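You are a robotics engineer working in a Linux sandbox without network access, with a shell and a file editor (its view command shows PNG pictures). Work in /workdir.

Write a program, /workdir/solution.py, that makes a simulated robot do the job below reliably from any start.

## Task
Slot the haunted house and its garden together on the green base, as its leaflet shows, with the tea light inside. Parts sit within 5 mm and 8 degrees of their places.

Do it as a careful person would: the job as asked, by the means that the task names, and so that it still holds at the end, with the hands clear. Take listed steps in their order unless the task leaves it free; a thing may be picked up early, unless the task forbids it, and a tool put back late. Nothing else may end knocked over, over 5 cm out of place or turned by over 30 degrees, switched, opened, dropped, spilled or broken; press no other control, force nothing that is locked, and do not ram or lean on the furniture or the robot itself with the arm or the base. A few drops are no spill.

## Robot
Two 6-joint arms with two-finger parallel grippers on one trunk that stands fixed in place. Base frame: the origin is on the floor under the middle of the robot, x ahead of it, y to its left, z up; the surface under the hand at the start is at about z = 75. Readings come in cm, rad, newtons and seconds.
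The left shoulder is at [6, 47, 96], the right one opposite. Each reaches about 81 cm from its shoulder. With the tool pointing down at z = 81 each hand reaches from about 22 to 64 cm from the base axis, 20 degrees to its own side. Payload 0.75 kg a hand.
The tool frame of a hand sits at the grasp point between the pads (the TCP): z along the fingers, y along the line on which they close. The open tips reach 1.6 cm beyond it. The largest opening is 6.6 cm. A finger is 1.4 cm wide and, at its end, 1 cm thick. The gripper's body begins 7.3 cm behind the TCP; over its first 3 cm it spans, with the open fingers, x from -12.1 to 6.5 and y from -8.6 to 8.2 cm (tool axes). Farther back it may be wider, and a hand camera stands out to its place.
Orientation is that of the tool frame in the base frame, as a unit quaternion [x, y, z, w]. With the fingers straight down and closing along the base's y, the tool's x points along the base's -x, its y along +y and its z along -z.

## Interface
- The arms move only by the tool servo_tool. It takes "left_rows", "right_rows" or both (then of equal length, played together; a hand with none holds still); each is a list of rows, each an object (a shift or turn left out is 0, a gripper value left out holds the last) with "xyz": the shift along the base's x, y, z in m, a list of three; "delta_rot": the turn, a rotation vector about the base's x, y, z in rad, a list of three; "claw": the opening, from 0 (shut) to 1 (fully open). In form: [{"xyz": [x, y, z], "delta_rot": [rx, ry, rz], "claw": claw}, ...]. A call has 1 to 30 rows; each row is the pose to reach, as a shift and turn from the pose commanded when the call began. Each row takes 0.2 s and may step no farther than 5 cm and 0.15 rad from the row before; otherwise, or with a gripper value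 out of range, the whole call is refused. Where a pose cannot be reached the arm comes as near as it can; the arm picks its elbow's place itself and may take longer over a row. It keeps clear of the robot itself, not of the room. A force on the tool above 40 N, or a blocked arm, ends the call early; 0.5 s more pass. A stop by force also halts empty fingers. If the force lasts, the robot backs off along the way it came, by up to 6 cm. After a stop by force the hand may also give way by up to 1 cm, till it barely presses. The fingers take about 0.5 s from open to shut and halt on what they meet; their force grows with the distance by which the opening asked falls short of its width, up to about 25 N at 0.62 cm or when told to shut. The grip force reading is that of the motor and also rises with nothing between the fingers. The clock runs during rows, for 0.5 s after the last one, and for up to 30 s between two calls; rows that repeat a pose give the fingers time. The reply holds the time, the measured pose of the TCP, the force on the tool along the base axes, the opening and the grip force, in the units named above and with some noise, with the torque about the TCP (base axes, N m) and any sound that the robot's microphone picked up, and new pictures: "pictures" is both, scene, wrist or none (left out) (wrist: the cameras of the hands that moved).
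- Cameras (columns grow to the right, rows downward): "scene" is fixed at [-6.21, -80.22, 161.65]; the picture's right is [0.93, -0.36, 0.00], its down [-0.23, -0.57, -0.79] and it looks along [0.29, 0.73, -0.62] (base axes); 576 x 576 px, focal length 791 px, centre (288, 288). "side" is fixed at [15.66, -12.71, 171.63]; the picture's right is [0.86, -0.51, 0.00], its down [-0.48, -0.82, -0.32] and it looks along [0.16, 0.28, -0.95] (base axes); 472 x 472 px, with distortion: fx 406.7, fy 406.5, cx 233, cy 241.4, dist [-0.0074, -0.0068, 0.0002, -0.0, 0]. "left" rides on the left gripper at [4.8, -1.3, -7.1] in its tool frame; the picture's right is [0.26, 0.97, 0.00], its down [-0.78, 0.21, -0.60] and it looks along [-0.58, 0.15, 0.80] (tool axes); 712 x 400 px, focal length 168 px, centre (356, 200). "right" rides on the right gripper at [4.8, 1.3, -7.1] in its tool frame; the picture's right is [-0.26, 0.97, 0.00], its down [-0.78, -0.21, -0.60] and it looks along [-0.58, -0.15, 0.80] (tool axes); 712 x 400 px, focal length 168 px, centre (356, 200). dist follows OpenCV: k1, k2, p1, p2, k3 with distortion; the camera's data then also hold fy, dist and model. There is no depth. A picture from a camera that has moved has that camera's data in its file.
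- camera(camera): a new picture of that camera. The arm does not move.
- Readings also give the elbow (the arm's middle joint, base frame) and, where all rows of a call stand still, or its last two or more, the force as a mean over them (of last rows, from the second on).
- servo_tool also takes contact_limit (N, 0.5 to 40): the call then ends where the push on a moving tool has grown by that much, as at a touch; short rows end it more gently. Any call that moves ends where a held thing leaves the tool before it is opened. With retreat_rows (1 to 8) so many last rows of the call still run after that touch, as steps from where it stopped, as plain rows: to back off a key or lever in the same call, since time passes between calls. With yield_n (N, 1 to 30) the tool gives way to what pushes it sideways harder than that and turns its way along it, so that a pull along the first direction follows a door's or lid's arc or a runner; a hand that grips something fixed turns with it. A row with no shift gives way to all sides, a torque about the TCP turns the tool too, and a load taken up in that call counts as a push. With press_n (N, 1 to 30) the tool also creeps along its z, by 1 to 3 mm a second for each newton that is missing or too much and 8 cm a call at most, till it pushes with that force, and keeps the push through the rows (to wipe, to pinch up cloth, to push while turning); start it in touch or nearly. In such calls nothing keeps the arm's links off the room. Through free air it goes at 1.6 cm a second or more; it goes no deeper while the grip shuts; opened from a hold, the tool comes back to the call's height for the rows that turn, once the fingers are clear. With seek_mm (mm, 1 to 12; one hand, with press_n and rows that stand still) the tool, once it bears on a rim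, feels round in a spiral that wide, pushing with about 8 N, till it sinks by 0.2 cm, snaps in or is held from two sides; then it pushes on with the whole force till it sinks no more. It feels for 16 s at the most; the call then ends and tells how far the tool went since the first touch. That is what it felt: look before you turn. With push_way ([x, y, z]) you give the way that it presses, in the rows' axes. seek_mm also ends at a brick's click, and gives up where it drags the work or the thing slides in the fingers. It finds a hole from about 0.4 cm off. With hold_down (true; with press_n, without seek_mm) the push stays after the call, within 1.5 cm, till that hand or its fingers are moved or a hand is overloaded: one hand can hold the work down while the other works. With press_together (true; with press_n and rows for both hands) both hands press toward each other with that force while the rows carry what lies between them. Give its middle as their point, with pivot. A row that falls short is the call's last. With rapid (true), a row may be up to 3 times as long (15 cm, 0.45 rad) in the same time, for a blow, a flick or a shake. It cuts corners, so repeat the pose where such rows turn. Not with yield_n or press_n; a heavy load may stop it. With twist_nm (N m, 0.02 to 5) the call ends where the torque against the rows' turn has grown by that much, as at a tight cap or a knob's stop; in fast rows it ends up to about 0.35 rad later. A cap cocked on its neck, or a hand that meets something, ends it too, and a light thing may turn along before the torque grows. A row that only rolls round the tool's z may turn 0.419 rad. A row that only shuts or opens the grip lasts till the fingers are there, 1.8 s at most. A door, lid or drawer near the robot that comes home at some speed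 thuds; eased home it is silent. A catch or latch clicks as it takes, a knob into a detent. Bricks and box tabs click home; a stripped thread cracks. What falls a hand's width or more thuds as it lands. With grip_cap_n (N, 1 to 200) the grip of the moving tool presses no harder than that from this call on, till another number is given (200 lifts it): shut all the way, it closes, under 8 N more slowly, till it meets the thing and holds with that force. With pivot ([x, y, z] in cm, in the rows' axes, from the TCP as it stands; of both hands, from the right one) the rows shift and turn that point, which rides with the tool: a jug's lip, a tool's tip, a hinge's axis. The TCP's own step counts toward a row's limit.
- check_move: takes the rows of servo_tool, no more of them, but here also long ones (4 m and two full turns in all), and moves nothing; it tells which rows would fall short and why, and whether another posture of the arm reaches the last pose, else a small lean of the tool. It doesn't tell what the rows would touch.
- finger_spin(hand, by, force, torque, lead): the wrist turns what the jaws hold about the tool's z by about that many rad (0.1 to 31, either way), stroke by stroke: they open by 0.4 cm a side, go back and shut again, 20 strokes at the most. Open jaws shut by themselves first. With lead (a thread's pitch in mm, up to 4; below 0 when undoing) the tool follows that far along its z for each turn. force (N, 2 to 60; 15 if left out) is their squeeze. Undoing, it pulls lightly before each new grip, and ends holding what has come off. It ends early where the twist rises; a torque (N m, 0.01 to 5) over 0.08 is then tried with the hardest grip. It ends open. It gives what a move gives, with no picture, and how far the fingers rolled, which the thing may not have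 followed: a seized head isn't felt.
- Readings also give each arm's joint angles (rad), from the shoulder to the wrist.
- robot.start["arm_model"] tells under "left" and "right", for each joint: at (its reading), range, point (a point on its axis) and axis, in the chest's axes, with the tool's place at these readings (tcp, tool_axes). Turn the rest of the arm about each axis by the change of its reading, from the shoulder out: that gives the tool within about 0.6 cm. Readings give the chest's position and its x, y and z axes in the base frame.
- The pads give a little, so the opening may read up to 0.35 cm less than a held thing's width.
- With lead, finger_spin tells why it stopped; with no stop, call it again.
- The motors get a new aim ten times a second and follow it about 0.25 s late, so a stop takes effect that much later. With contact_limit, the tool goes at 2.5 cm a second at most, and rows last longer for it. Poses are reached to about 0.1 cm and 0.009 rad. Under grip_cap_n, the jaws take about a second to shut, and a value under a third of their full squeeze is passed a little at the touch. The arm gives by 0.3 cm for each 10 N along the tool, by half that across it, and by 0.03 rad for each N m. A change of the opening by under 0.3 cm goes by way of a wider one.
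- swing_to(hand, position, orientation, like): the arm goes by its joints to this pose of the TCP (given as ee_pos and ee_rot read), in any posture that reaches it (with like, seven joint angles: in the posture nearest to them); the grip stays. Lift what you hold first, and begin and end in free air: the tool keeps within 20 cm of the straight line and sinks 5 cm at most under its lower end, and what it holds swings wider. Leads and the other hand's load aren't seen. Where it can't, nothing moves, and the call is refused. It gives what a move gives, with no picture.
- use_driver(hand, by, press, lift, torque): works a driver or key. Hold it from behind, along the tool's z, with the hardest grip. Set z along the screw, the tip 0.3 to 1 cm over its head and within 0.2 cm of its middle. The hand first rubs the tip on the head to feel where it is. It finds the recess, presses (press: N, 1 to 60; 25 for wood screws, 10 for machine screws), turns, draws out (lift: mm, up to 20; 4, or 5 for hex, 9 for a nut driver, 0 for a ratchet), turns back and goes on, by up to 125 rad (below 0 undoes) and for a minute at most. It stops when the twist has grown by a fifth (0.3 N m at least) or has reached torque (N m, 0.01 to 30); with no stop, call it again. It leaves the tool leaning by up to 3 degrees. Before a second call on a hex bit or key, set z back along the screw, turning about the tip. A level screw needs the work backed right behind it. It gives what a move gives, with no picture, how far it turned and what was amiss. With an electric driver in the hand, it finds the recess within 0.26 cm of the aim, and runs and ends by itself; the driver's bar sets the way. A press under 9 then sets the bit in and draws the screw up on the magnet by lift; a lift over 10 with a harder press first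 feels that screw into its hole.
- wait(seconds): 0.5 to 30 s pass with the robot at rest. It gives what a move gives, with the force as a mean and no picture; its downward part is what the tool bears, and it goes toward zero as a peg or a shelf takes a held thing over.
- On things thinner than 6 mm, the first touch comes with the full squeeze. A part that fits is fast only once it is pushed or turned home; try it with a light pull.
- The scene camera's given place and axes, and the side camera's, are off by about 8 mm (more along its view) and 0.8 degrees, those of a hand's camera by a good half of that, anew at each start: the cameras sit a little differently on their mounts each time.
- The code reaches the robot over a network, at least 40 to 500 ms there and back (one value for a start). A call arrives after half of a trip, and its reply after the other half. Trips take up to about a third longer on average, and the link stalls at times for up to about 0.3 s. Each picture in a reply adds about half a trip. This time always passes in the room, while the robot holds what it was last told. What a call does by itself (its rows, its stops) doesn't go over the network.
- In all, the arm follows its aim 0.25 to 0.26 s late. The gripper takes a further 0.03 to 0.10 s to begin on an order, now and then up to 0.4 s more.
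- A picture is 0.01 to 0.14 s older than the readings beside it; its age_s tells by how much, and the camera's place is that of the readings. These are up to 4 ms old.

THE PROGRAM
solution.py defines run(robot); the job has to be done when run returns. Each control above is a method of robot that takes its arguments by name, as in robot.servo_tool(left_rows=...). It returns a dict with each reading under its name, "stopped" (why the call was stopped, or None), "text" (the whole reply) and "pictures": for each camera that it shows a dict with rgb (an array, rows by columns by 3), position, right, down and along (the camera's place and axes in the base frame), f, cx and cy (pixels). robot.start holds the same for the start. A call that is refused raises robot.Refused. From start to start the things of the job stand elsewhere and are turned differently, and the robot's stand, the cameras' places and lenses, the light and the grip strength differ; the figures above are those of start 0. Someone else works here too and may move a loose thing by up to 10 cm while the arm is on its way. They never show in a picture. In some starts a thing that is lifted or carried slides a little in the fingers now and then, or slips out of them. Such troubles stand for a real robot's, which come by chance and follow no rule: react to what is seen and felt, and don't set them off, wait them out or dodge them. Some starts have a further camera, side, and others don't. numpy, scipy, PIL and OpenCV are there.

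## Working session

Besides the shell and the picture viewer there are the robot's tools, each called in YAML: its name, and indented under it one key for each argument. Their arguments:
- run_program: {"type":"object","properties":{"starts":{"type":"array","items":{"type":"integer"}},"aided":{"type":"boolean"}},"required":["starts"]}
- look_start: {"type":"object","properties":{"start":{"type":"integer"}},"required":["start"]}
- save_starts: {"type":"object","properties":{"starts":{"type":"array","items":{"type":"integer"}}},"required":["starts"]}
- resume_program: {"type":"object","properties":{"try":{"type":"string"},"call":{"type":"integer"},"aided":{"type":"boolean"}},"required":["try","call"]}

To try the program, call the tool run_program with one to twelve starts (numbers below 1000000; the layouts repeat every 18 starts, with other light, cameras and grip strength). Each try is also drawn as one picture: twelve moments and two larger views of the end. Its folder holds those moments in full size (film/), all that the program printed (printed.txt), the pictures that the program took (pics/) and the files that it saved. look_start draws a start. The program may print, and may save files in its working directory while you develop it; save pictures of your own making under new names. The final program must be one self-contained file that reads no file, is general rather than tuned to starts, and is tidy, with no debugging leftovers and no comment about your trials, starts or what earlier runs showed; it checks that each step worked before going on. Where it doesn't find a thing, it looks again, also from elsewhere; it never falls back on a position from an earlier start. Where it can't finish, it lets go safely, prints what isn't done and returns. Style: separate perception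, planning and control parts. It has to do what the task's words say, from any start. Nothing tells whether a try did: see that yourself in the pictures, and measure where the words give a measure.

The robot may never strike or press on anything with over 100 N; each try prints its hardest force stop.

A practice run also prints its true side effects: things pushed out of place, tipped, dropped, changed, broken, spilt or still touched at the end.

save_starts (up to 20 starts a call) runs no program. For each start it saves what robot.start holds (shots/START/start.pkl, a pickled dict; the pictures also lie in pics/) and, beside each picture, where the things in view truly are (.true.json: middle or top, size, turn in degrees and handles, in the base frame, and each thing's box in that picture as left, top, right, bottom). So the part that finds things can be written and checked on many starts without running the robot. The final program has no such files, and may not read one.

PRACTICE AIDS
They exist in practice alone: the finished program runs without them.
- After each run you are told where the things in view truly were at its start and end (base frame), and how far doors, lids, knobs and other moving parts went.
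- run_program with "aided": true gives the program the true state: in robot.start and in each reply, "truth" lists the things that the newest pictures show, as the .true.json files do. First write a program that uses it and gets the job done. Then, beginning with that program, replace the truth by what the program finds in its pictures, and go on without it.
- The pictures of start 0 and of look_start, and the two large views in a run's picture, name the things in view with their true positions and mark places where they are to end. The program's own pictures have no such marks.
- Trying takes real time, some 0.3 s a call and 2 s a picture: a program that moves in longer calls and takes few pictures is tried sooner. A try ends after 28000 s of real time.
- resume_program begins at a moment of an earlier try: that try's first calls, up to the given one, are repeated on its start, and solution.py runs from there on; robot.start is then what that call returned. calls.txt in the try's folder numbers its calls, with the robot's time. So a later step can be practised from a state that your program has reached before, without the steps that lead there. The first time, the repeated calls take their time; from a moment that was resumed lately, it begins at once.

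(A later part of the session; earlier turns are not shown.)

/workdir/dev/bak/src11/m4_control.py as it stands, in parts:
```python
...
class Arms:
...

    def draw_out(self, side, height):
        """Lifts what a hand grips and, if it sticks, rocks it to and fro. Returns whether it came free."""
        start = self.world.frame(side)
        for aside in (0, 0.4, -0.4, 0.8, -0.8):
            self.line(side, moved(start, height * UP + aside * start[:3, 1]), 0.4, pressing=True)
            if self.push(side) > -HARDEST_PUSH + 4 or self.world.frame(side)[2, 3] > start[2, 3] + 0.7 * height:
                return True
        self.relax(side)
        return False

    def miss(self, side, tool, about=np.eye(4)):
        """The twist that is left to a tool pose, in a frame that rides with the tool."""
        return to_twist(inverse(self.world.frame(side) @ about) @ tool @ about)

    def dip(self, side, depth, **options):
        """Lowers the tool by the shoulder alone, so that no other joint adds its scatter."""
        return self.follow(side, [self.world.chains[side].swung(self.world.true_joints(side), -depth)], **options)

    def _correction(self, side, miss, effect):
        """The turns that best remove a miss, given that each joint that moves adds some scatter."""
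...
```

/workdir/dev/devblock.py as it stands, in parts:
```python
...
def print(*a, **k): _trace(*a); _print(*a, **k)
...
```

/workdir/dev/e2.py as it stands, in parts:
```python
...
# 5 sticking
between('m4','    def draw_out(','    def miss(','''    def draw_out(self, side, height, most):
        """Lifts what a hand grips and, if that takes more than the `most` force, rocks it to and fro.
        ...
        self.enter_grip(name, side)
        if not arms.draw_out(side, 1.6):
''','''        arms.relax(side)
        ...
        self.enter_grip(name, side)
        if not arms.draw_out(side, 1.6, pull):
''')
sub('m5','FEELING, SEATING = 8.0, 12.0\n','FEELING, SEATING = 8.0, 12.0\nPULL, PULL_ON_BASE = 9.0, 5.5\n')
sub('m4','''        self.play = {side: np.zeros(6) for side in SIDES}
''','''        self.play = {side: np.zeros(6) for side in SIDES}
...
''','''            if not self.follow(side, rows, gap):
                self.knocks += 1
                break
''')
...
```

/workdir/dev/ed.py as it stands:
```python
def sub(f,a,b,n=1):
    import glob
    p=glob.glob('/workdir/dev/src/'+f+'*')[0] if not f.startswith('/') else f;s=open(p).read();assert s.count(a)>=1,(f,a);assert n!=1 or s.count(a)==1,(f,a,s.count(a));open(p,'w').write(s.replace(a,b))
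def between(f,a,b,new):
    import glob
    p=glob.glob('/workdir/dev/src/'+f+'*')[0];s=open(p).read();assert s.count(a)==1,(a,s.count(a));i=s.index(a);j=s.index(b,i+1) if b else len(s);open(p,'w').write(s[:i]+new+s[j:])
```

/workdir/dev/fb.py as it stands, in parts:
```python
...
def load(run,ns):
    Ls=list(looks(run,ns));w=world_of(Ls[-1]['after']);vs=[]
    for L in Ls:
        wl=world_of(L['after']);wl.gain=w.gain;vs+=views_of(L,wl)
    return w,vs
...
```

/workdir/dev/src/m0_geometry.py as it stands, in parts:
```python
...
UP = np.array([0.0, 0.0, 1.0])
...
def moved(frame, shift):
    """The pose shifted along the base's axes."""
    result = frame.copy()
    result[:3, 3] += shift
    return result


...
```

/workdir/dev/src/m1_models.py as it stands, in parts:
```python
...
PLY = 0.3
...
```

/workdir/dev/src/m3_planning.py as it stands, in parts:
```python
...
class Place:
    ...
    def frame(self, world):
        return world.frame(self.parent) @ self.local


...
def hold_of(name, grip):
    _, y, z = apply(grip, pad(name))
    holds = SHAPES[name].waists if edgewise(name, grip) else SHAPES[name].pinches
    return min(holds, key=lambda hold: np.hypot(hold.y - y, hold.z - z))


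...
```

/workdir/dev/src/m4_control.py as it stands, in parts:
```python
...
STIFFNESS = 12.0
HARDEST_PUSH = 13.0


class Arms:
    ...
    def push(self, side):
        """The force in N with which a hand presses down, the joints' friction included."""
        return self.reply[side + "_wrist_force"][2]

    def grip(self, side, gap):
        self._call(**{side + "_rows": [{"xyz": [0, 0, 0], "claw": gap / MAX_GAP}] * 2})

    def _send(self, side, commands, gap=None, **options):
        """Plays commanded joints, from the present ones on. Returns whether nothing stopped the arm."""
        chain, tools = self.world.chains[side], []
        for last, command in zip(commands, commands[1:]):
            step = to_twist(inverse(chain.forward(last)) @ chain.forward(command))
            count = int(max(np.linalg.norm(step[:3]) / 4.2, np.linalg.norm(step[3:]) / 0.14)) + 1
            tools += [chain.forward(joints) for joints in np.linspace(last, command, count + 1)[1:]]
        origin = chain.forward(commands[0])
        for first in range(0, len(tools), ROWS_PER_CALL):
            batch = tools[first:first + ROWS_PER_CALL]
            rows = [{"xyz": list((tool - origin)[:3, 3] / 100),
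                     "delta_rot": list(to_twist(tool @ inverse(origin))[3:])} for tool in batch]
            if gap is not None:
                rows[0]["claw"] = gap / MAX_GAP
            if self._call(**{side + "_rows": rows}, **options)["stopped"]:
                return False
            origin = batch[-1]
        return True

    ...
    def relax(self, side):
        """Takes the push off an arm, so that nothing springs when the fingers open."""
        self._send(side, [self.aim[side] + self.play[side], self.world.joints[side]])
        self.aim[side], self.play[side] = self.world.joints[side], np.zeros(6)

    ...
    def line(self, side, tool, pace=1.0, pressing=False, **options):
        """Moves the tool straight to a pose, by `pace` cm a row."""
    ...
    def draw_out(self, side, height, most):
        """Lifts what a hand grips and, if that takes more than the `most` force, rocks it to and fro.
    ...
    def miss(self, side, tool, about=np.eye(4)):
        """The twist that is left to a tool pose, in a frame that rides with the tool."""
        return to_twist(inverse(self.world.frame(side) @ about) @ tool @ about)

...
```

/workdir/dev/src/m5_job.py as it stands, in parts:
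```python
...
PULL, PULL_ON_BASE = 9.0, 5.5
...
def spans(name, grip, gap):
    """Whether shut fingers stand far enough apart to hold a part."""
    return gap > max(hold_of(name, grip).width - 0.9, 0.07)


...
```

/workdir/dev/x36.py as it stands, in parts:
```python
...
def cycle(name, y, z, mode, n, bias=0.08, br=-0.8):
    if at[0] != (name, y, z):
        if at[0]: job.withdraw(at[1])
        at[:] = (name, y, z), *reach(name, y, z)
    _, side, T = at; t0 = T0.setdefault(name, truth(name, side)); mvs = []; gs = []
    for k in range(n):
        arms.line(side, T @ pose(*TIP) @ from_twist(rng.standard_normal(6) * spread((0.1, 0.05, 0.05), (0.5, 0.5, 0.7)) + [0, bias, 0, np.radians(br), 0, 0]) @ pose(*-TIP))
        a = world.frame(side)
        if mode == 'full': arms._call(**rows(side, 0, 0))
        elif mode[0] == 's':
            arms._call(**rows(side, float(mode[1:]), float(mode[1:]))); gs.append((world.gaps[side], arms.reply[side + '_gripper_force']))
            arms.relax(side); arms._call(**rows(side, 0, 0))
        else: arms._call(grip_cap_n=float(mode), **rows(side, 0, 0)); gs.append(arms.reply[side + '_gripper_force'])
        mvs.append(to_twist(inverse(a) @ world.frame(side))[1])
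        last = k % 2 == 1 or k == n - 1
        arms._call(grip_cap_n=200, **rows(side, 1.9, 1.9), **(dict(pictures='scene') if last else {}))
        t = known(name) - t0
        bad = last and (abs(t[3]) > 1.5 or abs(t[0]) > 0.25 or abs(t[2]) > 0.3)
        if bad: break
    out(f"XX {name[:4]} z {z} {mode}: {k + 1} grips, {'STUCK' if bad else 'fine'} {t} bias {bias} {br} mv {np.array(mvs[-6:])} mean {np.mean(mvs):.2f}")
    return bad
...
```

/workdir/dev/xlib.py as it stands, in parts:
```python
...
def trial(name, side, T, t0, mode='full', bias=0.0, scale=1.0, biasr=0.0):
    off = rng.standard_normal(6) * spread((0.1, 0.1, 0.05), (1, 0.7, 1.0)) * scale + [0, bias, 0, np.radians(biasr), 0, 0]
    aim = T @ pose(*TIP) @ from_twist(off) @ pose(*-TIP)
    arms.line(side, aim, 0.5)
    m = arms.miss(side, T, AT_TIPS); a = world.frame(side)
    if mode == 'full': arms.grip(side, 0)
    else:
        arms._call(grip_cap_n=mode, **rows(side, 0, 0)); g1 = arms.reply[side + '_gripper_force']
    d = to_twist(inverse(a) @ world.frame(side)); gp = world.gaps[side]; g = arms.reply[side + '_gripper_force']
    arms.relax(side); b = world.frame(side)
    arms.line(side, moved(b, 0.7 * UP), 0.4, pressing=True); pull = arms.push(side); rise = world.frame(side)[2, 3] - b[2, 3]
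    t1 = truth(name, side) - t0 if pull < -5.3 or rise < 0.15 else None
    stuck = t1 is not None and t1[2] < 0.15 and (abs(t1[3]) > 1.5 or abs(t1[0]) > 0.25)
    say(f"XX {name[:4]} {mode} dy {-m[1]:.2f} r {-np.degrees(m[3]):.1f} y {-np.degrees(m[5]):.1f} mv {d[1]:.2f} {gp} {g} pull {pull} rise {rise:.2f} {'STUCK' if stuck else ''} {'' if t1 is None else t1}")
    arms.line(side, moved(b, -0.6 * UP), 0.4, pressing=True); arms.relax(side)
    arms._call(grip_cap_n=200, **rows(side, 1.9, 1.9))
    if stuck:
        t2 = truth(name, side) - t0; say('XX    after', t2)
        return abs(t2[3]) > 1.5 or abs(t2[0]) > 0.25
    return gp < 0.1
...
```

```bash
cd /workdir; cat dev/ed.py; cat > /tmp/e.py <<'EOF'
import sys; sys.path.insert(0,'dev')
from ed import *
between('m4','    def draw_out(','    def miss(','''    def draw_out(self, side, height):
        """Lifts what a hand grips by about a height, and rocks it edgeways while it binds.

        Returns whether it came free; if not, the hand is back where it was.
        """
        start, lift, aside = self.world.frame(side), height, 0.0
        for _ in range(6):
            self.line(side, moved(start, lift * UP + aside * np.cross(UP, start[:3, 1])), 0.4, pressing=True)
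            if self.world.frame(side)[2, 3] > start[2, 3] + 0.55 * height:
                return True
            if self.push(side) > -FREE_PULL:
                lift += 0.4
            else:
                aside = -aside or 0.4
        self.line(side, start, 0.4, pressing=True)
        self.relax(side)
        return False

''')
sub('m4','HARDEST_PUSH = 13.0\n','HARDEST_PUSH, FREE_PULL = 13.0, 5.5\n')
sub('m4','''    def _send(self''','''    def shut(self, side, width):
        """Shuts the fingers on a thing. A plate is first eased into their middle, as a snatch can wedge it."""
        if width <= PLY:
            self.grip(side, width + 0.08)
            self.relax(side)
        self.grip(side, 0)
        self.relax(side)

    def _send(self''')
sub('m4','''                self.knocks += 1
''','''                self.knocks += "left the tool" not in self.reply["stopped"]
''')
sub('m5','PULL, PULL_ON_BASE = 9.0, 5.5\n','')
sub('m5','''        arms.grip(side, 0)
        if not spans(name, transfer.grip, world.gaps[side]) or world.gaps[side] > hold_of(name, transfer.grip).width + 0.5:
''','''        width = hold_of(name, transfer.grip).width
        arms.shut(side, width)
        if not spans(name, transfer.grip, world.gaps[side]) or world.gaps[side] > width + 0.5:
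''')
sub('m5','''        arms.relax(side)
        pull = PULL_ON_BASE if world.parent[name] == "base" else PULL
''','')
sub('m5','arms.draw_out(side, 1.6, pull)','arms.draw_out(side, 1.6)')
EOF
python3 /tmp/e.py; python3 - <<'EOF'
import pickle
L=pickle.load(open('/workdir/runs/026_start83/log.pkl','rb'))
print([ (type(l['stopped']),l['stopped']) for l in L if l['stopped']])
EOF
cat dev/src/m0*.py
```

```text
def sub(f,a,b,n=1):
    import glob
    p=glob.glob('/workdir/dev/src/'+f+'*')[0] if not f.startswith('/') else f;s=open(p).read();assert s.count(a)>=1,(f,a);assert n!=1 or s.count(a)==1,(f,a,s.count(a));open(p,'w').write(s.replace(a,b))
def between(f,a,b,new):
    import glob
    p=glob.glob('/workdir/dev/src/'+f+'*')[0];s=open(p).read();assert s.count(a)==1,(a,s.count(a));i=s.index(a);j=s.index(b,i+1) if b else len(s);open(p,'w').write(s[:i]+new+s[j:])
[(<class 'str'>, 'stopped in row 9 (left hand): the held thing left the tool; the commanded pose is now the measured one')]
"""Builds the haunted house kit on its green base, in the order of the leaflet.

The file has five parts: geometry, the models of kit and hands, perception, planning and control,
followed by the job that ties them together. Lengths are in cm, poses are 4 x 4 matrices and a
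twist is a shift followed by a rotation vector.
"""

import contextlib
import copy
import functools
import itertools
from dataclasses import dataclass, replace

import cv2
import numpy as np
from scipy.ndimage import gaussian_filter, gaussian_filter1d
from scipy.optimize import linprog
from scipy.spatial import cKDTree
from scipy.spatial.transform import Rotation
from scipy.special import ndtr

# ==================================================================================================
# Geometry
# ==================================================================================================

UP = np.array([0.0, 0.0, 1.0])
CROSS = np.cross(np.eye(3), np.eye(3)[:, None]).reshape(3, 9)


def pose(x=0.0, y=0.0, z=0.0, yaw=0.0, pitch=0.0, roll=0.0):
    """A pose from a position and turns about z, the new y and the new x, in degrees."""
    result = np.eye(4)
    result[:3, 3] = x, y, z
    if yaw or pitch or roll:
        result[:3, :3] = Rotation.from_euler("ZYX", [yaw, pitch, roll], degrees=True).as_matrix()
    return result


def from_twist(twist):
    result = np.eye(4)
    result[:3, :3] = cv2.Rodrigues(np.array(twist[3:], float))[0]
    result[:3, 3] = twist[:3]
    return result


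def to_twist(motion):
    return np.r_[motion[:3, 3], Rotation.from_matrix(motion[:3, :3]).as_rotvec()]


def inverse(frame):
    result = np.eye(4)
    result[:3, :3] = frame[:3, :3].T
    result[:3, 3] = -frame[:3, :3].T @ frame[:3, 3]
    return result


def apply(frame, points):
    return np.asarray(points) @ frame[:3, :3].T + frame[:3, 3]


def moved(frame, shift):
    """The pose shifted along the base's axes."""
    result = frame.copy()
    result[:3, 3] += shift
    return result


def skew(vectors):
    """The matrices of the cross product with these vectors."""
    return (vectors @ CROSS).reshape(*np.shape(vectors), 3)


def adjoint(frame):
    """Carries a twist from the frame's own axes and origin to those of its parent."""
    turn = frame[:3, :3]
    return np.block([[turn, skew(frame[:3, 3]) @ turn], [np.zeros((3, 3)), turn]])


def unit(vectors):
    return vectors / (np.linalg.norm(vectors, axis=-1, keepdims=True) + 1e-12)


def angle_between(first, second):
    """In degrees."""
    return float(np.degrees(np.arccos(np.clip(unit(first) @ unit(second), -1, 1))))


def spread(shift, turn):
    """The six deviations of a pose, from shifts in cm and turns in degrees (one or three each)."""
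    return np.r_[np.broadcast_to(shift, 3), np.radians(np.broadcast_to(turn, 3))]


class Solid:
    """A rigid piece made of flat faces, each (corners, material, layer).

    Corners run counterclockwise as seen from outside. A higher layer is painted over a lower one.
    """

    def __init__(self, faces, convex=False):
        loops = [np.asarray(face[0], float) for face in faces]
        self.convex = convex
        self.corners = np.concatenate(loops)
        self.first = np.cumsum([0] + [len(loop) for loop in loops])
        self.material = np.array([face[1] for face in faces])
        self.layer = np.array([face[2] for face in faces])
        self.centre = np.array([loop.mean(0) for loop in loops])
        self.normal = unit(np.array([np.cross(loop, np.roll(loop, -1, 0)).sum(0) for loop in loops]))
        self.offset = (self.normal * self.centre).sum(1)
        self._sample_edges(loops)

    def _sample_edges(self, loops, pitch=0.25):
        points, steps, owners = [], [], []
        for index, loop in enumerate(loops):
            for start, end in zip(loop, np.roll(loop, -1, 0)):
                count = max(1, round(np.linalg.norm(end - start) / pitch))
                points.append(start + np.outer((np.arange(count) + 0.5) / count, end - start))
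                steps.append(np.tile((end - start) / count, (count, 1)))
                owners.append(np.full(count, index))
        self.edge_point, self.edge_step = np.concatenate(points), np.concatenate(steps)
        self.edge_face = np.concatenate(owners)

    def surface(self, pitch, margin=0.0):
        """Points spread over the faces, with the index of the face that shows at each."""
        points, owners = [np.zeros((0, 3))], [np.zeros(0, int)]
        for index, normal in enumerate(self.normal):
            loop = self.corners[self.first[index]:self.first[index + 1]]
            along = unit(loop[1] - loop[0])
            axes = np.array([along, np.cross(normal, along)])
            flat = ((loop - self.centre[index]) @ axes.T).astype(np.float32)
            grid = [np.arange(np.ceil(low / pitch), high / pitch) * pitch
                    for low, high in zip(flat.min(0), flat.max(0))]
            inside = [spot for spot in itertools.product(*grid)
                      if cv2.pointPolygonTest(flat, tuple(map(float, spot)), True) >= margin]
            if inside:
                points.append(self.centre[index] + np.array(inside) @ axes)
                owners.append(np.full(len(inside), index))
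        points, owners = np.concatenate(points), np.concatenate(owners)
        for index in np.flatnonzero(self.layer == DECAL_LAYER):
            loop = self.corners[self.first[index]:self.first[index + 1]]
            inward = np.cross(self.normal[index], np.roll(loop, -1, 0) - loop)
            within = (((points[:, None] - loop) * inward).sum(2) > 0).all(1)
            owners[within & (np.abs(points @ self.normal[index] - self.offset[index]) < 0.01)] = index
        return points, owners

    def distance(self, points):
        """A lower bound of the distance to a convex solid; negative inside it."""
        return (self.normal @ points.T - self.offset[:, None]).max(0)


SIDE_LAYER, CAP_LAYER, DECAL_LAYER = range(3)


def loft(rings, material, caps=None, decals=(), frame=np.eye(4), convex=True):
    """The solid through loops of equal length that run counterclockwise about its direction."""
    rings = [apply(frame, ring) for ring in rings]
    faces = [([low[k - 1], low[k], high[k], high[k - 1]], material, SIDE_LAYER)
             for low, high in zip(rings, rings[1:]) for k in range(len(low))]
    caps = material if caps is None else caps
    faces += [(rings[0][::-1], caps, CAP_LAYER), (rings[-1], caps, CAP_LAYER)]
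    faces += [(apply(frame, loop), paint, DECAL_LAYER) for loop, paint in decals]
    return Solid(faces, convex)


def level(outline, z):
    return np.c_[np.asarray(outline, float), np.full(len(outline), z)]


def rectangle(x0, x1, y0, y1):
    x0, x1 = sorted((x0, x1))
    y0, y1 = sorted((y0, y1))
    return np.array([(x0, y0), (x1, y0), (x1, y1), (x0, y1)], float)


def arc(x, y, radius, start=0.0, end=360.0, count=16):
    angles = np.radians(np.linspace(start, end, count, endpoint=end - start < 360))
    return np.c_[x + radius * np.cos(angles), y + radius * np.sin(angles)]


def box(x0, x1, y0, y1, z0, z1, material, frame=np.eye(4)):
    return loft([level(rectangle(x0, x1, y0, y1), z) for z in (z0, z1)], material, frame=frame)


def lathe(profile, material, count=16):
    """The solid of revolution about z through (radius, height) pairs."""
    swell = 1 / np.cos(np.pi / count / 1.5)
    return loft([level(arc(0, 0, swell * radius, count=count), z) for radius, z in profile], material)
```

```bash
cd /workdir; sed -n 1,380p dev/src/m2*.py
```

```text
# ==================================================================================================
# Perception
# ==================================================================================================

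JOINT_OFFSET = np.radians([0.6, 0.6, 0.6, 1.6, 1.6, 4.5])
JOINT_DRIFT = 0.0015
MOUNT_ERROR = spread((0.3, 0.3, 0.6), 0.4)
IN_SLOT = spread((0.02, 0.05, 0.04), (0.5, 1.2, 0.5))
SEATED = spread(0.06, 0.8)
JOSTLED = spread((0.03, 0.1, 0.02), (0.3, 1.5, 0.3))
NEAR = 0.4


def eye(side):
    return side + " eye"


def tone(rgb, black=12):
    """Log brightness and two log colour ratios; differences near the black level count little."""
    logs = np.log(np.maximum(rgb, 0) + black)
    return np.stack([logs.mean(-1), logs[..., 0] - logs[..., 1], logs[..., 2] - logs[..., 1]], -1)


def shaded(materials, rise):
    """The colours of materials on faces whose normals have this upward part."""
    return COLOURS[materials] * (0.62 + 0.38 * np.maximum(rise, -0.2))[..., None]


def lens_of(picture):
    return (float(picture["f"]), np.array([picture["cx"], picture["cy"]]) - 0.5,
            np.array(picture["rgb"].shape[1::-1]))


def blur_of(rgb):
    """The width in pixels of a sharp edge in this picture, as the search for edges will see it."""
    fine, coarse = (np.hypot(*np.gradient(cv2.GaussianBlur(rgb.mean(2), (0, 0), width))) for width in (0.6, 2))
    ridges = (coarse > np.percentile(coarse, 97)) & (fine >= 0.9 * cv2.dilate(fine, np.ones((3, 3))))
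    ratio = np.percentile(fine[ridges] / coarse[ridges], 30)
    return float(np.clip(np.sqrt((4 - 0.6 ** 2) / max(ratio ** 2 - 1, 1)), 0.7, 1.4))


class View:
    """The picture of one hand's camera, or a planned one, with the readings that belong to it."""

    def __init__(self, world, side, picture=None):
        self.side, self.joints, self.gaps = side, dict(world.joints), dict(world.gaps)
        self.focal, self.middle, self.size = world.lens[side]
        self.rgb = None if picture is None else world.balanced(side, picture["rgb"].astype(np.float32))
        self.blur = 1.0 if picture is None else blur_of(self.rgb)

    def project(self, points):
        return points[..., :2] / np.maximum(points[..., 2:], NEAR) * self.focal + self.middle

    def holds(self, pixels, margin=0):
        return ((pixels >= margin) & (pixels <= self.size - 1 - margin)).all(-1)

    def sample(self, pixels):
        pixels = pixels.astype(np.float32)
        return cv2.remap(self.rgb, pixels[..., 0], pixels[..., 1], cv2.INTER_LINEAR,
                         borderMode=cv2.BORDER_REPLICATE)


class World:
    """A Kalman filter over the poses of all things, the arms' joint errors and the camera mounts.

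    Each thing has a pose in its parent: the table (None), another thing or a hand.
    """

    def __init__(self, start):
        chest = np.round(start["chest position"])
        self.chains = {side: Chain(start["arm_model"][side], chest) for side in SIDES}
        self.lens = {side: lens_of(start["pictures"][side]) for side in SIDES}
        self.joints, self.gaps, self.seen_at = {}, {}, {}
        self.parent, self.local, self.gain = {}, {}, {}
        self.offset = {side: np.zeros(6) for side in SIDES}
        self.drift = {side: np.zeros(6) for side in SIDES}
        names = [*SIDES, *(side + " drift" for side in SIDES), *map(eye, SIDES), *SHAPES]
        self.index = {name: slice(6 * k, 6 * k + 6) for k, name in enumerate(names)}
        self.cov = np.zeros((6 * len(names), 6 * len(names)))
        for side in SIDES:
            self.loosen(side, JOINT_OFFSET)
            self.loosen(side + " drift", np.full(6, JOINT_DRIFT))
            self.put(eye(side), side, CAMERA_MOUNT[side], MOUNT_ERROR)
        self.read(start)

    def copy(self):
        twin = copy.copy(self)
        for name in ("parent", "local", "index", "offset", "drift", "cov", "joints", "gaps"):
            setattr(twin, name, getattr(self, name).copy())
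        return twin

    def adopt(self, twin):
        self.__dict__.update(twin.__dict__)

    def read(self, reply):
        for side in SIDES:
            self.joints[side] = np.array(reply[side + "_joint angles"])[Chain.JOINTS]
            self.gaps[side] = reply[side + "_finger_gap"]

    def balanced(self, side, rgb):
        """A picture with its camera's exposure and cast taken out, as judged by the base's green."""
        pixels = rgb[::3, ::3].reshape(-1, 3)
        red, green, blue = pixels.T
        lawn = pixels[(green > 70) & (green > 1.06 * red) & (green > 1.45 * blue) & (green < 2.4 * blue)]
        if len(lawn) > 400:
            gain = COLOURS[GREEN] / np.median(lawn, axis=0)
            self.gain[side] = 0.6 * self.gain.get(side, gain) + 0.4 * gain
        return rgb * self.gain.get(side, np.float32(1))

    def things(self):
        return [name for name in SHAPES if name in self.local]

    def held(self, side):
        return next((name for name in self.things() if self.parent[name] == side), None)

    def supposing(self, side, joints):
        """A copy of the world in which an arm has truly got to these joints."""
        twin = self.copy()
        twin.joints[side] = joints - self.error(side)
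        return twin

    def put(self, name, parent, local, doubt, about=np.eye(4)):
        """Sets a pose afresh, with deviations along the axes of the frame `about` in the thing."""
        self.parent[name], self.local[name] = parent, local
        self.cov[self.index[name], :] = self.cov[:, self.index[name]] = 0
        self.loosen(name, doubt, about)

    def loosen(self, name, doubt, about=np.eye(4)):
        carry = adjoint(about)
        self.cov[self.index[name], self.index[name]] += carry @ np.diag(doubt ** 2) @ carry.T

    def attach(self, name, parent):
        """Gives a thing another parent and leaves it where it is."""
        rows, span = self.relative_rows(name, parent), self.index[name]
        self.parent[name], self.local[name] = parent, self.within(name, parent)
        self.cov[span, :] = rows @ self.cov
        self.cov[:, span] = self.cov @ rows.T

    def swap(self, first, second):
        """Exchanges the names of two things that are alike."""
        for table in (self.parent, self.local, self.index):
            table[first], table[second] = table[second], table[first]

    def centre(self, name):
        return apply(self.frame(name), SHAPES[name].centre)

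    def forget(self, name):
        self.local.pop(name, None)
        self.parent.pop(name, None)

    def age(self):
        """Lets the part of the joint errors that depends on posture fade with the arms' travel."""
        for side in SIDES:
            travel = np.abs(self.joints[side] - self.seen_at.get(side, self.joints[side]))
            keep = np.exp(-travel.max() / 0.4) * np.where(travel > 0, 0.93, 0.99)
            rows = self.index[side + " drift"]
            self.drift[side] = self.drift[side] * keep
            self.cov[rows, :] *= keep[:, None]
            self.cov[:, rows] *= keep
            self.loosen(side + " drift", JOINT_DRIFT * np.sqrt(1 - keep ** 2))
            self.seen_at[side] = self.joints[side]

    def error(self, side):
        """What has to be added to an arm's joint readings."""
        return self.offset[side] + self.drift[side]

    def true_joints(self, side, view=None):
        return (view or self).joints[side] + self.error(side)

    def frame(self, name, view=None):
        """The pose in the base frame, now or at the time of a view."""
        if name is None:
            return np.eye(4)
        if name in SIDES:
            return self.chains[name].forward(self.true_joints(name, view))
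        return self.frame(self.parent[name], view) @ self.local[name]

    def within(self, name, other, view=None):
        return inverse(self.frame(other, view)) @ self.frame(name, view)

    def _twist_rows(self, name, view):
        rows = np.zeros((6, len(self.cov)))
        while name is not None and name not in SIDES:
            rows[:, self.index[name]] = adjoint(self.frame(name, view))
            name = self.parent[name]
        if name is not None:
            twists = self.chains[name].twists(self.true_joints(name, view))
            rows[:, self.index[name]] = rows[:, self.index[name + " drift"]] = twists
        return rows

    def relative_rows(self, name, other, view=None):
        """How the state moves a thing, in its own frame, as seen from another."""
        rows = self._twist_rows(name, view) - self._twist_rows(other, view)
        return adjoint(inverse(self.frame(name, view))) @ rows

    def nudge(self, change):
        for side in SIDES:
            self.offset[side] = self.offset[side] + change[self.index[side]]
            self.drift[side] = self.drift[side] + change[self.index[side + " drift"]]
        for name in self.local:
            self.local[name] = self.local[name] @ from_twist(change[self.index[name]])

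    def absorb(self, rows, twist, information):
        """Takes in a fitted relative twist, which already honours the prior, and its information."""
        gain = self.cov @ rows.T
        prior = rows @ gain + 1e-12 * np.eye(6)
        self.nudge(gain @ np.linalg.solve(prior, twist))
        self.cov = self.cov - gain @ np.linalg.solve(np.eye(6) + information @ prior, information) @ gain.T
        self.cov = (self.cov + self.cov.T) / 2

    def solids(self, name, view=None):
        """The solids of a thing or of a hand's fingers, with their poses in its frame."""
        if name in SIDES:
            return finger_solids((view or self).gaps[name])
        return [(solid, np.eye(4)) for solid in SHAPES[name].solids]

    def scene(self, view):
        """All that the camera of a view may see, as (name, solid, pose in the base frame)."""
        items = [(None, STAND, np.eye(4))]
        for name in [*self.things(), *SIDES]:
            frame = self.frame(name, view)
            items += [(name, solid, frame @ local) for solid, local in self.solids(name, view)]
        for side in SIDES:
            if side != view.side:
                frame = self.frame(side, view)
                items += [(side, solid, frame) for solid in (*PALM, CAMERA_HOUSING[side])]
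                items.append((side, FOREARM, self.chains[side].forearm(self.true_joints(side, view))))
        return items


def clipped(loop):
    """The part of a polygon, in a camera's frame, that lies in front of the camera."""
    kept = []
    for start, end in zip(np.roll(loop, 1, 0), loop):
        if (start[2] > NEAR) != (end[2] > NEAR):
            kept.append(start + (end - start) * (NEAR - start[2]) / (end[2] - start[2]))
        if end[2] > NEAR:
            kept.append(end)
    return np.array(kept)


def render(view, camera, items, pixels, fineness=3):
    """For each pixel: the index of the item that shows there (or -1), its material, rise and depth."""
    item_at, material = np.full(len(pixels), -1), np.full(len(pixels), OPEN)
    rise, depth = np.ones(len(pixels)), np.full(len(pixels), np.inf)
    rays = np.c_[(pixels - view.middle) / view.focal, np.ones(len(pixels))]
    to_camera = inverse(camera)
    for index, (_, solid, frame) in enumerate(items):
        relative = to_camera @ frame
        corners = apply(relative, solid.corners)
        if corners[:, 2].max() <= NEAR:
            continue
        whole, flat = corners[:, 2].min() > NEAR, view.project(corners)
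        chosen = np.arange(len(pixels))
        if whole:
            (left, top), (right, bottom) = flat.min(0), flat.max(0)
            chosen = np.flatnonzero((pixels[:, 0] >= left) & (pixels[:, 0] <= right) &
                                    (pixels[:, 1] >= top) & (pixels[:, 1] <= bottom))
        if not len(chosen):
            continue
        origin = pixels[chosen].min(0) - 1
        cells = np.round((pixels[chosen] - origin) * fineness).astype(int)
        canvas = np.zeros(cells.max(0)[::-1] + 2, np.uint8)
        lens = inverse(relative)[:3, 3]
        height = solid.normal @ lens - solid.offset
        order = np.lexsort((-np.linalg.norm(solid.centre - lens, axis=1) * (solid.layer == SIDE_LAYER),
                            solid.layer))
        for face in order[height[order] > 0]:
            span = slice(solid.first[face], solid.first[face + 1])
            loop = flat[span] if whole else clipped(corners[span])
            if len(loop):
                loop = loop if whole else view.project(loop)
                cv2.fillPoly(canvas, [np.round((loop - origin) * fineness * 8).astype(np.int32)],
                             int(face) + 1, shift=3)
        faces = canvas[cells[:, 1], cells[:, 0]].astype(int) - 1
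        chosen, faces = chosen[faces >= 0], faces[faces >= 0]
        slope = -((solid.normal @ relative[:3, :3].T)[faces] * rays[chosen]).sum(1)
        distance = np.clip(height[faces] / np.maximum(slope, 1e-6), corners[:, 2].min(), corners[:, 2].max())
        nearer = distance < depth[chosen]
        chosen, faces = chosen[nearer], faces[nearer]
        depth[chosen], item_at[chosen], material[chosen] = distance[nearer], index, solid.material[faces]
        rise[chosen] = (solid.normal @ frame[2, :3])[faces]
    return item_at, material, rise, depth


@dataclass
class Edges:
    """Points on the visible edges of one thing, and the colours expected on their two sides."""

    pixel: np.ndarray
    normal: np.ndarray
    rows: np.ndarray
    weight: np.ndarray
    colour: np.ndarray
    known: np.ndarray


PROBES = np.array([-3.4, -2.6, -1.85, -1.1, -0.4, 0.4, 1.1, 1.85, 2.6, 3.4])
BORDERS = (PROBES[1:] + PROBES[:-1]) / 2
INSIDE = len(PROBES) // 2 - 1


def blurred_edges(colour, blur):
    """From the colours at the probes: where an edge shows through the blur, its contrast, and the
    shares that the probes have in the colours to its two sides."""
    offsets, steps = np.linspace(-1, 1, 21), np.diff(colour, axis=1)
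    slope = np.exp(-0.5 * ((offsets[:, None] - BORDERS) / blur) ** 2) @ steps
    peak = np.linalg.norm(slope, axis=2).argmax(1)
    steepest = slope[np.arange(len(peak)), peak]
    contrast = np.linalg.norm(steepest, axis=1)
    contrast *= (abs(offsets[peak]) < 0.95) & ((steepest * steps[:, INSIDE]).sum(1) > 0.45 * contrast ** 2)
    flanks = offsets[peak, None, None] + [[-1.5], [1.5]]
    return offsets[peak], contrast, np.diff(ndtr((np.r_[-99, BORDERS, 99] - flanks) / blur))


def visible_edges(world, view, name):
    """Where the model expects clear edges of a thing; `rows` tells how its twist shifts each."""
    items, camera = world.scene(view), world.frame(eye(view.side), view)
    to_camera, pieces = inverse(camera), []
    for index, (owner, solid, frame) in enumerate(items):
        if owner == name and solid.material[0] != HIDDEN:
            relative = to_camera @ frame
            facing = solid.normal @ inverse(relative)[:3, 3] > solid.offset
            chosen = facing[solid.edge_face] & (solid.material[solid.edge_face] != OPEN)
            pieces.append(np.c_[apply(relative, solid.edge_point[chosen]),
                                solid.edge_step[chosen] @ relative[:3, :3].T,
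                                solid.material[solid.edge_face[chosen]], np.full(chosen.sum(), index)])
    table = np.concatenate(pieces)
    table = table[(table[:, 2] > 1.5) & view.holds(view.project(table[:, :3]), 5)]
    point, step, (own_material, own_item) = table[:, :3], table[:, 3:6], table[:, 6:].T
    pixel = view.project(point)
    run = view.project(point + step / 2) - view.project(point - step / 2)
    normal = unit(np.c_[-run[:, 1], run[:, 0]])
    probes = pixel[:, None] + PROBES[:, None] * normal[:, None]
    item, material, rise, _ = (found.reshape(-1, len(PROBES))
                               for found in render(view, camera, items, probes.reshape(-1, 2)))
    material = np.where(material == PAPER, OPEN, material) if name != "leaflet" else material
    colour = shaded(material, rise)
    bias, contrast, blend = blurred_edges(colour, view.blur)
    good = ((item[:, INSIDE] == own_item) & (material[:, INSIDE] == own_material) & (contrast > 22) &
            (material[:, INSIDE] != material[:, INSIDE + 1]) & (material[:, 1:-1] != HIDDEN).all(1))
    pull = np.c_[normal * view.focal, -(normal * (pixel - view.middle)).sum(1)] / point[:, 2:]
    to_thing = inverse(world.frame(name, view)) @ camera
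    pull = pull @ to_thing[:3, :3].T
    rows = np.c_[pull, np.cross(apply(to_thing, point), pull)]
    weight = np.minimum(np.linalg.norm(run, axis=1) / 3, 2) * np.clip(contrast / 80, 0.3, 1)
    known = (blend * (material != OPEN)[:, None]).sum(2) > 0.7
    return Edges(*(column[good] for column in (
        pixel + bias[:, None] * normal, normal, rows, weight, blend @ colour, known)))


TONE_ERROR = np.array([0.36, 0.14, 0.165])


def edge_candidates(view, edges, reach, most=4):
    """The offsets along each normal at which the picture has an edge, and how well each fits."""
    offsets = np.arange(-2 * reach - 5, 2 * reach + 6) / 2
    line = edges.pixel[:, None] + offsets[:, None] * edges.normal[:, None]
    along = (edges.normal[:, ::-1] * [1, -1])[:, None]
    profile = sum(view.sample(line + shift * along) for shift in (-0.8, 0, 0.8)) / 3
    slope = 2 * np.linalg.norm(gaussian_filter1d(profile, 1.2, axis=1, order=1), axis=2)
    before, at, after = slope[:, 3:-5], slope[:, 4:-4], slope[:, 5:-3]
    tones = tone(gaussian_filter1d(profile, 0.8, axis=1), 30)
    misfit = np.stack([tones[:, 1:-7], tones[:, 7:-1]], 2) - tone(edges.colour, 30)[:, None]
    cost = (((misfit / TONE_ERROR) ** 2).sum(3) * edges.known[:, None]).sum(2) / 2
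    step_cost = (((misfit[:, :, 0] - misfit[:, :, 1]) / TONE_ERROR) ** 2).sum(2)
    cost += np.where(edges.known.all(1)[:, None], step_cost / 2, cost + 0.5)
    brightness = (profile[:, 4:-4].mean(2) + 40) / 140
    fit = np.exp(-cost / 2) * np.clip((at / brightness - 5) / 14, 0, 1) * ((at > before) & (at >= after))
    place = offsets[4:-4] + 0.25 * (before - after) / np.minimum(before - 2 * at + after, -1e-6)
    best = np.argsort(-fit, axis=1)[:, :most]
    return np.take_along_axis(place, best, 1), np.take_along_axis(fit, best, 1)


EDGE_NOISE = 0.55
CLUTTER = 0.06
CLEAR = 0.62
INDEPENDENT_EDGES = 45
```

```bash
cd /workdir; sed -n 381,730p dev/src/m2*.py
```

```text
MODEL_ERROR = np.diag(spread(0.012, 0.05) ** 2)


def fit_twist(edges, places, fits, prior, start, explore):
    """The twist that lays the edges on most of their candidates, by soft matching.

    `places` count from the twist zero. With `explore`, it sets out from many draws of the prior.
    Returns the twist, its information, how well each edge is matched and the log likelihood.
    """
    rows, weight = edges.rows, edges.weight * min(1.0, INDEPENDENT_EDGES / edges.weight.sum())
    squares = (rows[:, :, None] * rows[:, None]).reshape(len(rows), 36)
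    stiffness = np.linalg.inv(prior)
    twists, widths = start[None], [1.0, 0.7, EDGE_NOISE, EDGE_NOISE, EDGE_NOISE]
    if explore:
        draws = np.random.default_rng(0).standard_normal((explore, 6)) @ np.linalg.cholesky(prior).T
        twists, widths = np.r_[twists, draws], [3.0, 2.2, 1.5] + widths
    for width in widths:
        pull = fits * np.exp(-0.5 * ((places - (twists @ rows.T)[..., None]) / width) ** 2)
        total = pull.sum(2) + CLUTTER
        match = 1 - CLUTTER / total
        likelihood = np.log(total / CLUTTER) @ weight - 0.5 * ((twists @ stiffness) * twists).sum(1)
        if width < 2 and len(twists) > 12:
            best = np.argsort(-likelihood)[:max(12, len(twists) // 2)]
            twists, pull, total, match, likelihood = (
                array[best] for array in (twists, pull, total, match, likelihood))
        information = ((match * weight) @ squares).reshape(-1, 6, 6) / width ** 2
        demand = ((pull * places).sum(2) / total * weight) @ rows / width ** 2
        twists = np.linalg.solve(information + stiffness, demand[..., None])[..., 0]
    best = likelihood.argmax()
    return twists[best], information[best], match[best], likelihood[best]


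@dataclass
class Sighting:
    """How many edges of a thing a view should show, and which share of them it does."""

    amount: float = 0.0
    share: float = 0.0

    def __bool__(self):
        return bool(self.amount >= 6 and self.share >= 0.42 + 1.2 / self.amount)

    @property
    def clear(self):
        return bool(self) and self.share > CLEAR


def pooled(sightings):
    amount = sum(sighting.amount for sighting in sightings)
    return Sighting(amount, sum(sighting.amount * sighting.share for sighting in sightings) / (amount + 1e-9))


def track(world, view, name):
    """Fits a thing's edges to a view; where they fit, the world learns from it."""
    rows = world.relative_rows(name, eye(view.side), view)
    prior = rows @ world.cov @ rows.T + 1e-12 * np.eye(6)
    gain = world.cov @ rows.T @ np.linalg.inv(prior)
    twist, trial, sighting = np.zeros(6), world, Sighting()
    for attempt in range(5):
        edges = visible_edges(trial, view, name)
        if edges.weight.sum() < 4:
            return Sighting(edges.weight.sum())
        doubt = np.percentile(np.sqrt(((edges.rows @ prior) * edges.rows).sum(1)), 80)
        reach = int(np.clip(2.5 * doubt / (1 + attempt) + 2, 3, 22))
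        places, fits = edge_candidates(view, edges, reach)
        explore = int(min(25 * doubt, 120)) if doubt > 0.8 and attempt < 2 else 0
        fitted, information, match, _ = fit_twist(
            edges, places + (edges.rows @ twist)[:, None], fits, prior, twist, explore)
        shift, twist = np.abs(edges.rows @ (fitted - twist)).mean(), fitted
        sighting = Sighting(edges.weight.sum(), match @ edges.weight / edges.weight.sum())
        if shift < 0.45:
            break
        trial = world.copy()
        trial.nudge(gain @ twist)
    if sighting:
        world.absorb(rows, twist, information @ np.linalg.inv(np.eye(6) + MODEL_ERROR @ information))
    return sighting


def track_best(world, views, name, trials, enough):
    """Fits a thing in each (handicap, world) of `trials` till it fits well enough, and adopts the best."""
    results = []
    for handicap, trial in trials:
        sightings = [track(trial, view, name) for view in views]
        results.append((any(sightings), pooled(sightings).share - handicap, trial, sightings))
        if any(sightings) and pooled(sightings).share > enough:
            break
    seen, _, trial, sightings = max(results, key=lambda result: result[:2])
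    if seen:
        world.adopt(trial)
    return sightings


def fit_mount(world, views):
    """Finds how a hand's camera sits, from views of its fingers at several gaps. Returns whether it did."""
    side, trials = views[0].side, []
    for shift in itertools.product((0, -0.45, 0.45), (0, -0.45, 0.45), (0, -0.8, 0.8, -1.6, 1.6)):
        trial = world.copy()
        trial.put(eye(side), side, CAMERA_MOUNT[side] @ pose(*shift), MOUNT_ERROR)
        trials.append((0.0, trial))
    return pooled(track_best(world, views, side, trials, 0.82)).clear


def track_base(world, views):
    """Fits the base, which is loose and may have been pushed a little."""
    pushed = world.copy()
    pushed.loosen("base", spread((0.5, 0.5, 0.01), (0.02, 0.02, 1.5)))
    return track_best(world, views, "base", ((0.0, world.copy()), (0.08, pushed)), 0.72)


def pinch_frame(world, name):
    """The tool's axes at the finger tips, in the frame of a held part."""
    return inverse(world.local[name]) @ pose(*TIP)


def measure_grip(world, views, name):
    """Finds how a part sits in the fingers, where it may have slid or turned. Returns whether it was seen."""
    pinch, trials = pinch_frame(world, name), []
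    across = 2.0 if SHAPES[name].round or edgewise(name, pinch) else 0.3
    for turn, slack in ((0, 1), (0, 3), (-20, 3), (20, 3), (-40, 3), (40, 3)):
        trial = world.copy()
        trial.local[name] = pose(*TIP, pitch=turn) @ pose(*-TIP) @ world.local[name]
        trial.loosen(name, slack * spread((0.2, 0.01, 0.2), (across, 3, across)), pinch)
        trials.append((0.04 * (slack - 1), trial))
    return any(track_best(world, views, name, trials, CLEAR))


BOARDS = ("base", "wall rack", "garden rack")
BENCH = np.array([(17.0, -40.0), (72.0, 52.0)])
COLOUR_SPREAD = np.array([0.34, 0.11, 0.12])


def ground(world, spots):
    """The height of the table, or of the board on it, at these places."""
    spots = np.c_[np.atleast_2d(spots)[:, :2], np.zeros(len(np.atleast_2d(spots)))]
    height = np.full(len(spots), TABLE_Z)
    for name in BOARDS:
        if name in world.local:
            local = apply(inverse(world.frame(name)), spots)[:, :2]
            height[(np.abs(local) < SHAPES[name].corners.max(0)[:2]).all(1)] = TABLE_Z + BOARD
    return height


def bedded(world, shape, frame):
    """The pose to which a shape settles from about this one, where it may lie across a board's edge."""
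    for _ in range(2):
        points = apply(frame, shape.points[::2])
        middle = points.mean(0)
        rise, along_x, along_y = linprog(
            [1, 0, 0], -np.c_[np.ones(len(points)), (points - middle)[:, :2]], points[:, 2] - ground(world, points),
            bounds=[(None, None), (-0.3, 0.3), (-0.3, 0.3)]).x
        frame = from_twist([*middle + rise * UP, along_y, -along_x, 0]) @ moved(frame, -middle)
    return frame


class Evidence:
    """How much better than by chance, or by the known things, a material explains each pixel."""

    def __init__(self, world, view):
        self.view, self.maps = view, {}
        self.camera = world.frame(eye(view.side), view)
        self.tones = tone(cv2.GaussianBlur(view.rgb, (0, 0), 0.7))
        cells = np.clip((self.tones - [2.4, -1.6, -1.6]) / COLOUR_SPREAD, 0, 31.9).astype(int)
        counts = np.bincount((cells @ [1024, 32, 1]).ravel(), minlength=32 ** 3).reshape(32, 32, 32)
        density = gaussian_filter(counts / counts.sum(), 0.8)[tuple(np.moveaxis(cells, -1, 0))]
        pixels = np.stack(np.meshgrid(*(np.arange(0, size, 2) + 0.5 for size in view.size)), -1)
        _, material, rise, depth = (
            found.reshape(pixels.shape[:2]).repeat(2, 0).repeat(2, 1)
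            for found in render(view, self.camera, world.scene(view), pixels.reshape(-1, 2), 1))
        self.depth = cv2.erode(depth.astype(np.float32), np.ones((3, 3)))
        expected, explained = tone(shaded(material, rise)), 0
        for shift in ((0, 0), (3, 0), (-3, 0), (0, 3), (0, -3)):
            known = np.roll(material != OPEN, shift, (0, 1))
            explained = np.maximum(explained, known * self._density(np.roll(expected, shift, (0, 1))))
        self.chance = density + explained + 2e-4 + 0.01 * (material == PAPER)

    def _density(self, expected):
        return np.exp(-0.5 * (((self.tones - expected) / COLOUR_SPREAD) ** 2).sum(-1)) / 15.7

    def map(self, material, rise):
        if (material, rise) not in self.maps:
            density = self._density(tone(shaded(material, np.array(rise))))
            self.maps[material, rise] = np.log(0.2 + np.minimum(0.8 * density / self.chance, 12))
        return self.maps[material, rise]

    def weigh(self, skin, rest, shifts, floor=-np.inf):
        """The evidence for a surface in this pose at each of these shifts, and its visible area."""
        points, normals = apply(rest, skin[:, :3]), skin[:, 3:6] @ rest[:3, :3].T
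        result = np.zeros((2, len(shifts)))
        looks = np.where(normals[:, 2] > -0.8, 3 * skin[:, 6] + np.round(2 * np.maximum(normals[:, 2], 0)), -1)
        for look in np.unique(looks[looks >= 0]).astype(int):
            chosen = looks == look
            rays = (points[chosen] + (shifts - self.camera[:3, 3])[:, None]).astype(np.float32)
            seen = rays @ self.camera[:3, :3].astype(np.float32)
            pixels = self.view.project(seen)
            column, row = np.moveaxis(np.clip(pixels + 0.5, 0, self.view.size - 1).astype(int), -1, 0)
            weight = np.maximum(-(unit(rays) * normals[chosen]).sum(2), 0) * skin[chosen, 7]
            weight *= self.view.holds(pixels) & (seen[..., 2] > 2) & (seen[..., 2] < self.depth[row, column] + 0.8)
            evidence = np.maximum(self.map(look // 3, look % 3 / 2)[row, column], floor)
            result += (weight * evidence).sum(1), weight.sum(1)
        return result

    def of(self, world, name, skin):
        """The evidence for a thing where another world has it, and its visible area."""
        self.camera = world.frame(eye(self.view.side), self.view)
        return self.weigh(skin, world.frame(name), np.zeros((1, 3)))[:, 0]


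def contents(world, name):
    """The parts that stand in a board, or that come in it, with their places."""
    if name in world.local:
        return {part: world.local[part] for part in world.things() if world.parent[part] == name}
    return {plate: place for plate, (rack, place) in RACKED.items() if rack == name}


def full_skin(name, riders):
    """The surface of a thing together with that of its contents."""
    skins = [SHAPES[name].skin]
    for part, place in riders.items():
        skin = SHAPES[part].skin[::4]
        skins.append(np.c_[apply(place, skin[:, :3]), skin[:, 3:6] @ place[:3, :3].T, skin[:, 6], 12 * skin[:, 7]])
    return np.concatenate(skins)


def thinned(skin, count):
    return skin[np.random.default_rng(0).permutation(len(skin))[:count]]


def likely_poses(world, evidences, name, skin, bounds, decoys, most=5):
    """The poses on the bench, within these bounds, in which a thing best explains the colours."""
    shape, found = SHAPES[name], []
    pitch = np.clip(shape.radius / 12, 0.3, 1.0)
    spots = np.stack(np.meshgrid(*(np.arange(low, high, pitch) for low, high in bounds.T)), -1).reshape(-1, 2)
    spots = np.c_[spots, np.full(len(spots), TABLE_Z) if name in BOARDS else ground(world, spots)]
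    rough = sum(evidence.weigh(thinned(skin, 50), resting(shape, shape.rests[0], yaw), spots[::2], 0)[0]
                for evidence in evidences for yaw in ((0,) if shape.round else (0, 90)))
    near = np.zeros(len(spots), bool)
    for decoy in decoys:
        rough[np.linalg.norm((spots[::2] - decoy)[:, :2], axis=1) < 3] = -1
    for _ in range(4):
        distance = np.linalg.norm(spots - spots[::2][rough.argmax()], axis=1)
        near |= distance < 0.25 * shape.radius + 1.5 * pitch
        rough[distance[::2] < 0.5 * shape.radius + 1] = -1
    skin = thinned(skin, 220)
    for tip in shape.rests:
        for yaw in np.arange(0, 360 if tip or not shape.round else 1, 20 if shape.round else 8):
            rest = resting(shape, tip, yaw)
            total = sum(evidence.weigh(skin, rest, spots[near])[0] for evidence in evidences)
            found += [(total[k], moved(rest, spots[near][k])) for k in np.argsort(-total)[:8]]
    if shape.kind in ("plate", "roof"):
        around = np.array(list(itertools.product(np.arange(-1.5, 1.6, 0.5), np.arange(-1.5, 1.6, 0.5), [0])))
        for _, frame in sorted(found, key=lambda entry: -entry[0])[:120:3]:
            if np.ptp(ground(world, apply(frame, shape.corners))):
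                frame = bedded(world, shape, frame)
                total = sum(evidence.weigh(skin, frame, around)[0] for evidence in evidences)
                found.append((total.max(), bedded(world, shape, moved(frame, around[total.argmax()]))))
    kept = []
    for total, frame in sorted(found, key=lambda entry: -entry[0]):
        if len(kept) < most and total > 0 and all(
                mismatch(shape, frame, other) > 0.4 * shape.radius for other in kept):
            kept.append(frame)
    return kept


def mismatch(shape, first, second):
    """How far two poses of a shape are apart at most, apart from its symmetry."""
    points = shape.corners * [0, 0, 1] if shape.round else shape.corners
    return min(np.linalg.norm(apply(first @ pose(yaw=yaw), points) - apply(second, points), axis=1).max()
               for yaw in ((0,) if shape.kind == "fixture" else (0, 180)))


def lay(world, name, frame, shift=0.3, turn=5.0):
    """Enters a thing as lying at about this pose."""
    shape = SHAPES[name]
    centre = pose(*apply(frame, shape.centre))
    steady = shape.kind not in ("pumpkin", "plate") and angle_between(frame[:3, 2], UP) < 1.5
    wobble = 0.08 if steady else 4.0 if shape.round else 2.5
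    doubt = spread((shift, shift, 0.02 + 0.03 * wobble), (wobble, wobble, turn))
    world.put(name, None, frame, doubt, inverse(frame) @ centre)


def overlaps(world, name, decoys):
    """Whether a thing lies where another of its kind does, or a decoy."""
    twins = [world.centre(thing) for thing in world.things() if thing != name and SHAPES[thing] is SHAPES[name]]
    return any(np.linalg.norm(spot - world.centre(name)) < 2 for spot in [*twins, *decoys])


def rolled(world, name):
    """All the poses in which a round thing may lie at its spot, which its outline hardly tells apart."""
    shape, centre = SHAPES[name], world.centre(name)
    spot = np.r_[centre[:2], ground(world, centre)]
    return [moved(resting(shape, tip, yaw), spot) for tip in shape.rests for yaw in range(0, 360 if tip else 1, 24)]


@dataclass
class Fit:
    """A world with a thing entered in it, the share of its edges that show and what its colours say."""

    world: World
    share: float
    colour: float


def find(world, views, name, around=None, guesses=(), least=0.45, decoys=()):
    """Searches views for a thing and enters it if it is there.

    It is sought lying on the bench, near `around` or anywhere, and at each (parent, pose) of `guesses`,
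    but not at the spots of `decoys`. The `least` share of its edges has to show, and more where its
    colours speak less for it.
    """
    def fitted(candidates):
        for parent, local in candidates:
            trial = blank.copy()
            if parent is None:
                lay(trial, name, local, np.clip(shape.radius / 16, 0.3, 1.0), 12 if shape.round else 4)
            else:
                trial.put(name, parent, local, spread(0.25, 3))
            for part, place in riders.items():
                trial.put(part, name, place, IN_SLOT)
            sightings = [track(trial, view, name) for view in views]
            amount = pooled(sightings).amount
            matched = sum(sighting.amount * sighting.share for sighting in sightings if sighting)
            total, area = sum(evidence.of(trial, name, skin) for evidence in evidences)
            needed = max(least, 0.68 - 0.5 * total / (area + 1e-9))
            if matched > max(needed * amount, 4 * shape.radius) and total > -0.4 * area:
                if not overlaps(trial, name, decoys):
                    yield Fit(trial, matched / amount, total + 0.4 * area)

    shape, riders, blank = SHAPES[name], contents(world, name), world.copy()
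    for thing in (name, *riders):
        blank.forget(thing)
    bounds = BENCH if around is None else np.clip(around[:2] + [[-13], [13]], *BENCH)
    skin, evidences = full_skin(name, riders), [Evidence(blank, view) for view in views]
    lying = [(None, frame) for frame in likely_poses(blank, evidences, name, skin, bounds, decoys)]
    best = max(fitted([*guesses, *lying]), key=lambda fit: fit.colour * fit.share ** 2, default=None)
    if best and shape.kind == "pumpkin" and best.world.parent[name] is None:
        others = fitted((None, frame) for frame in rolled(best.world, name))
        best = max([best, *others], key=lambda fit: fit.share + 0.04 * (fit is best))
    if best:
        world.adopt(best.world)
    return best is not None
```

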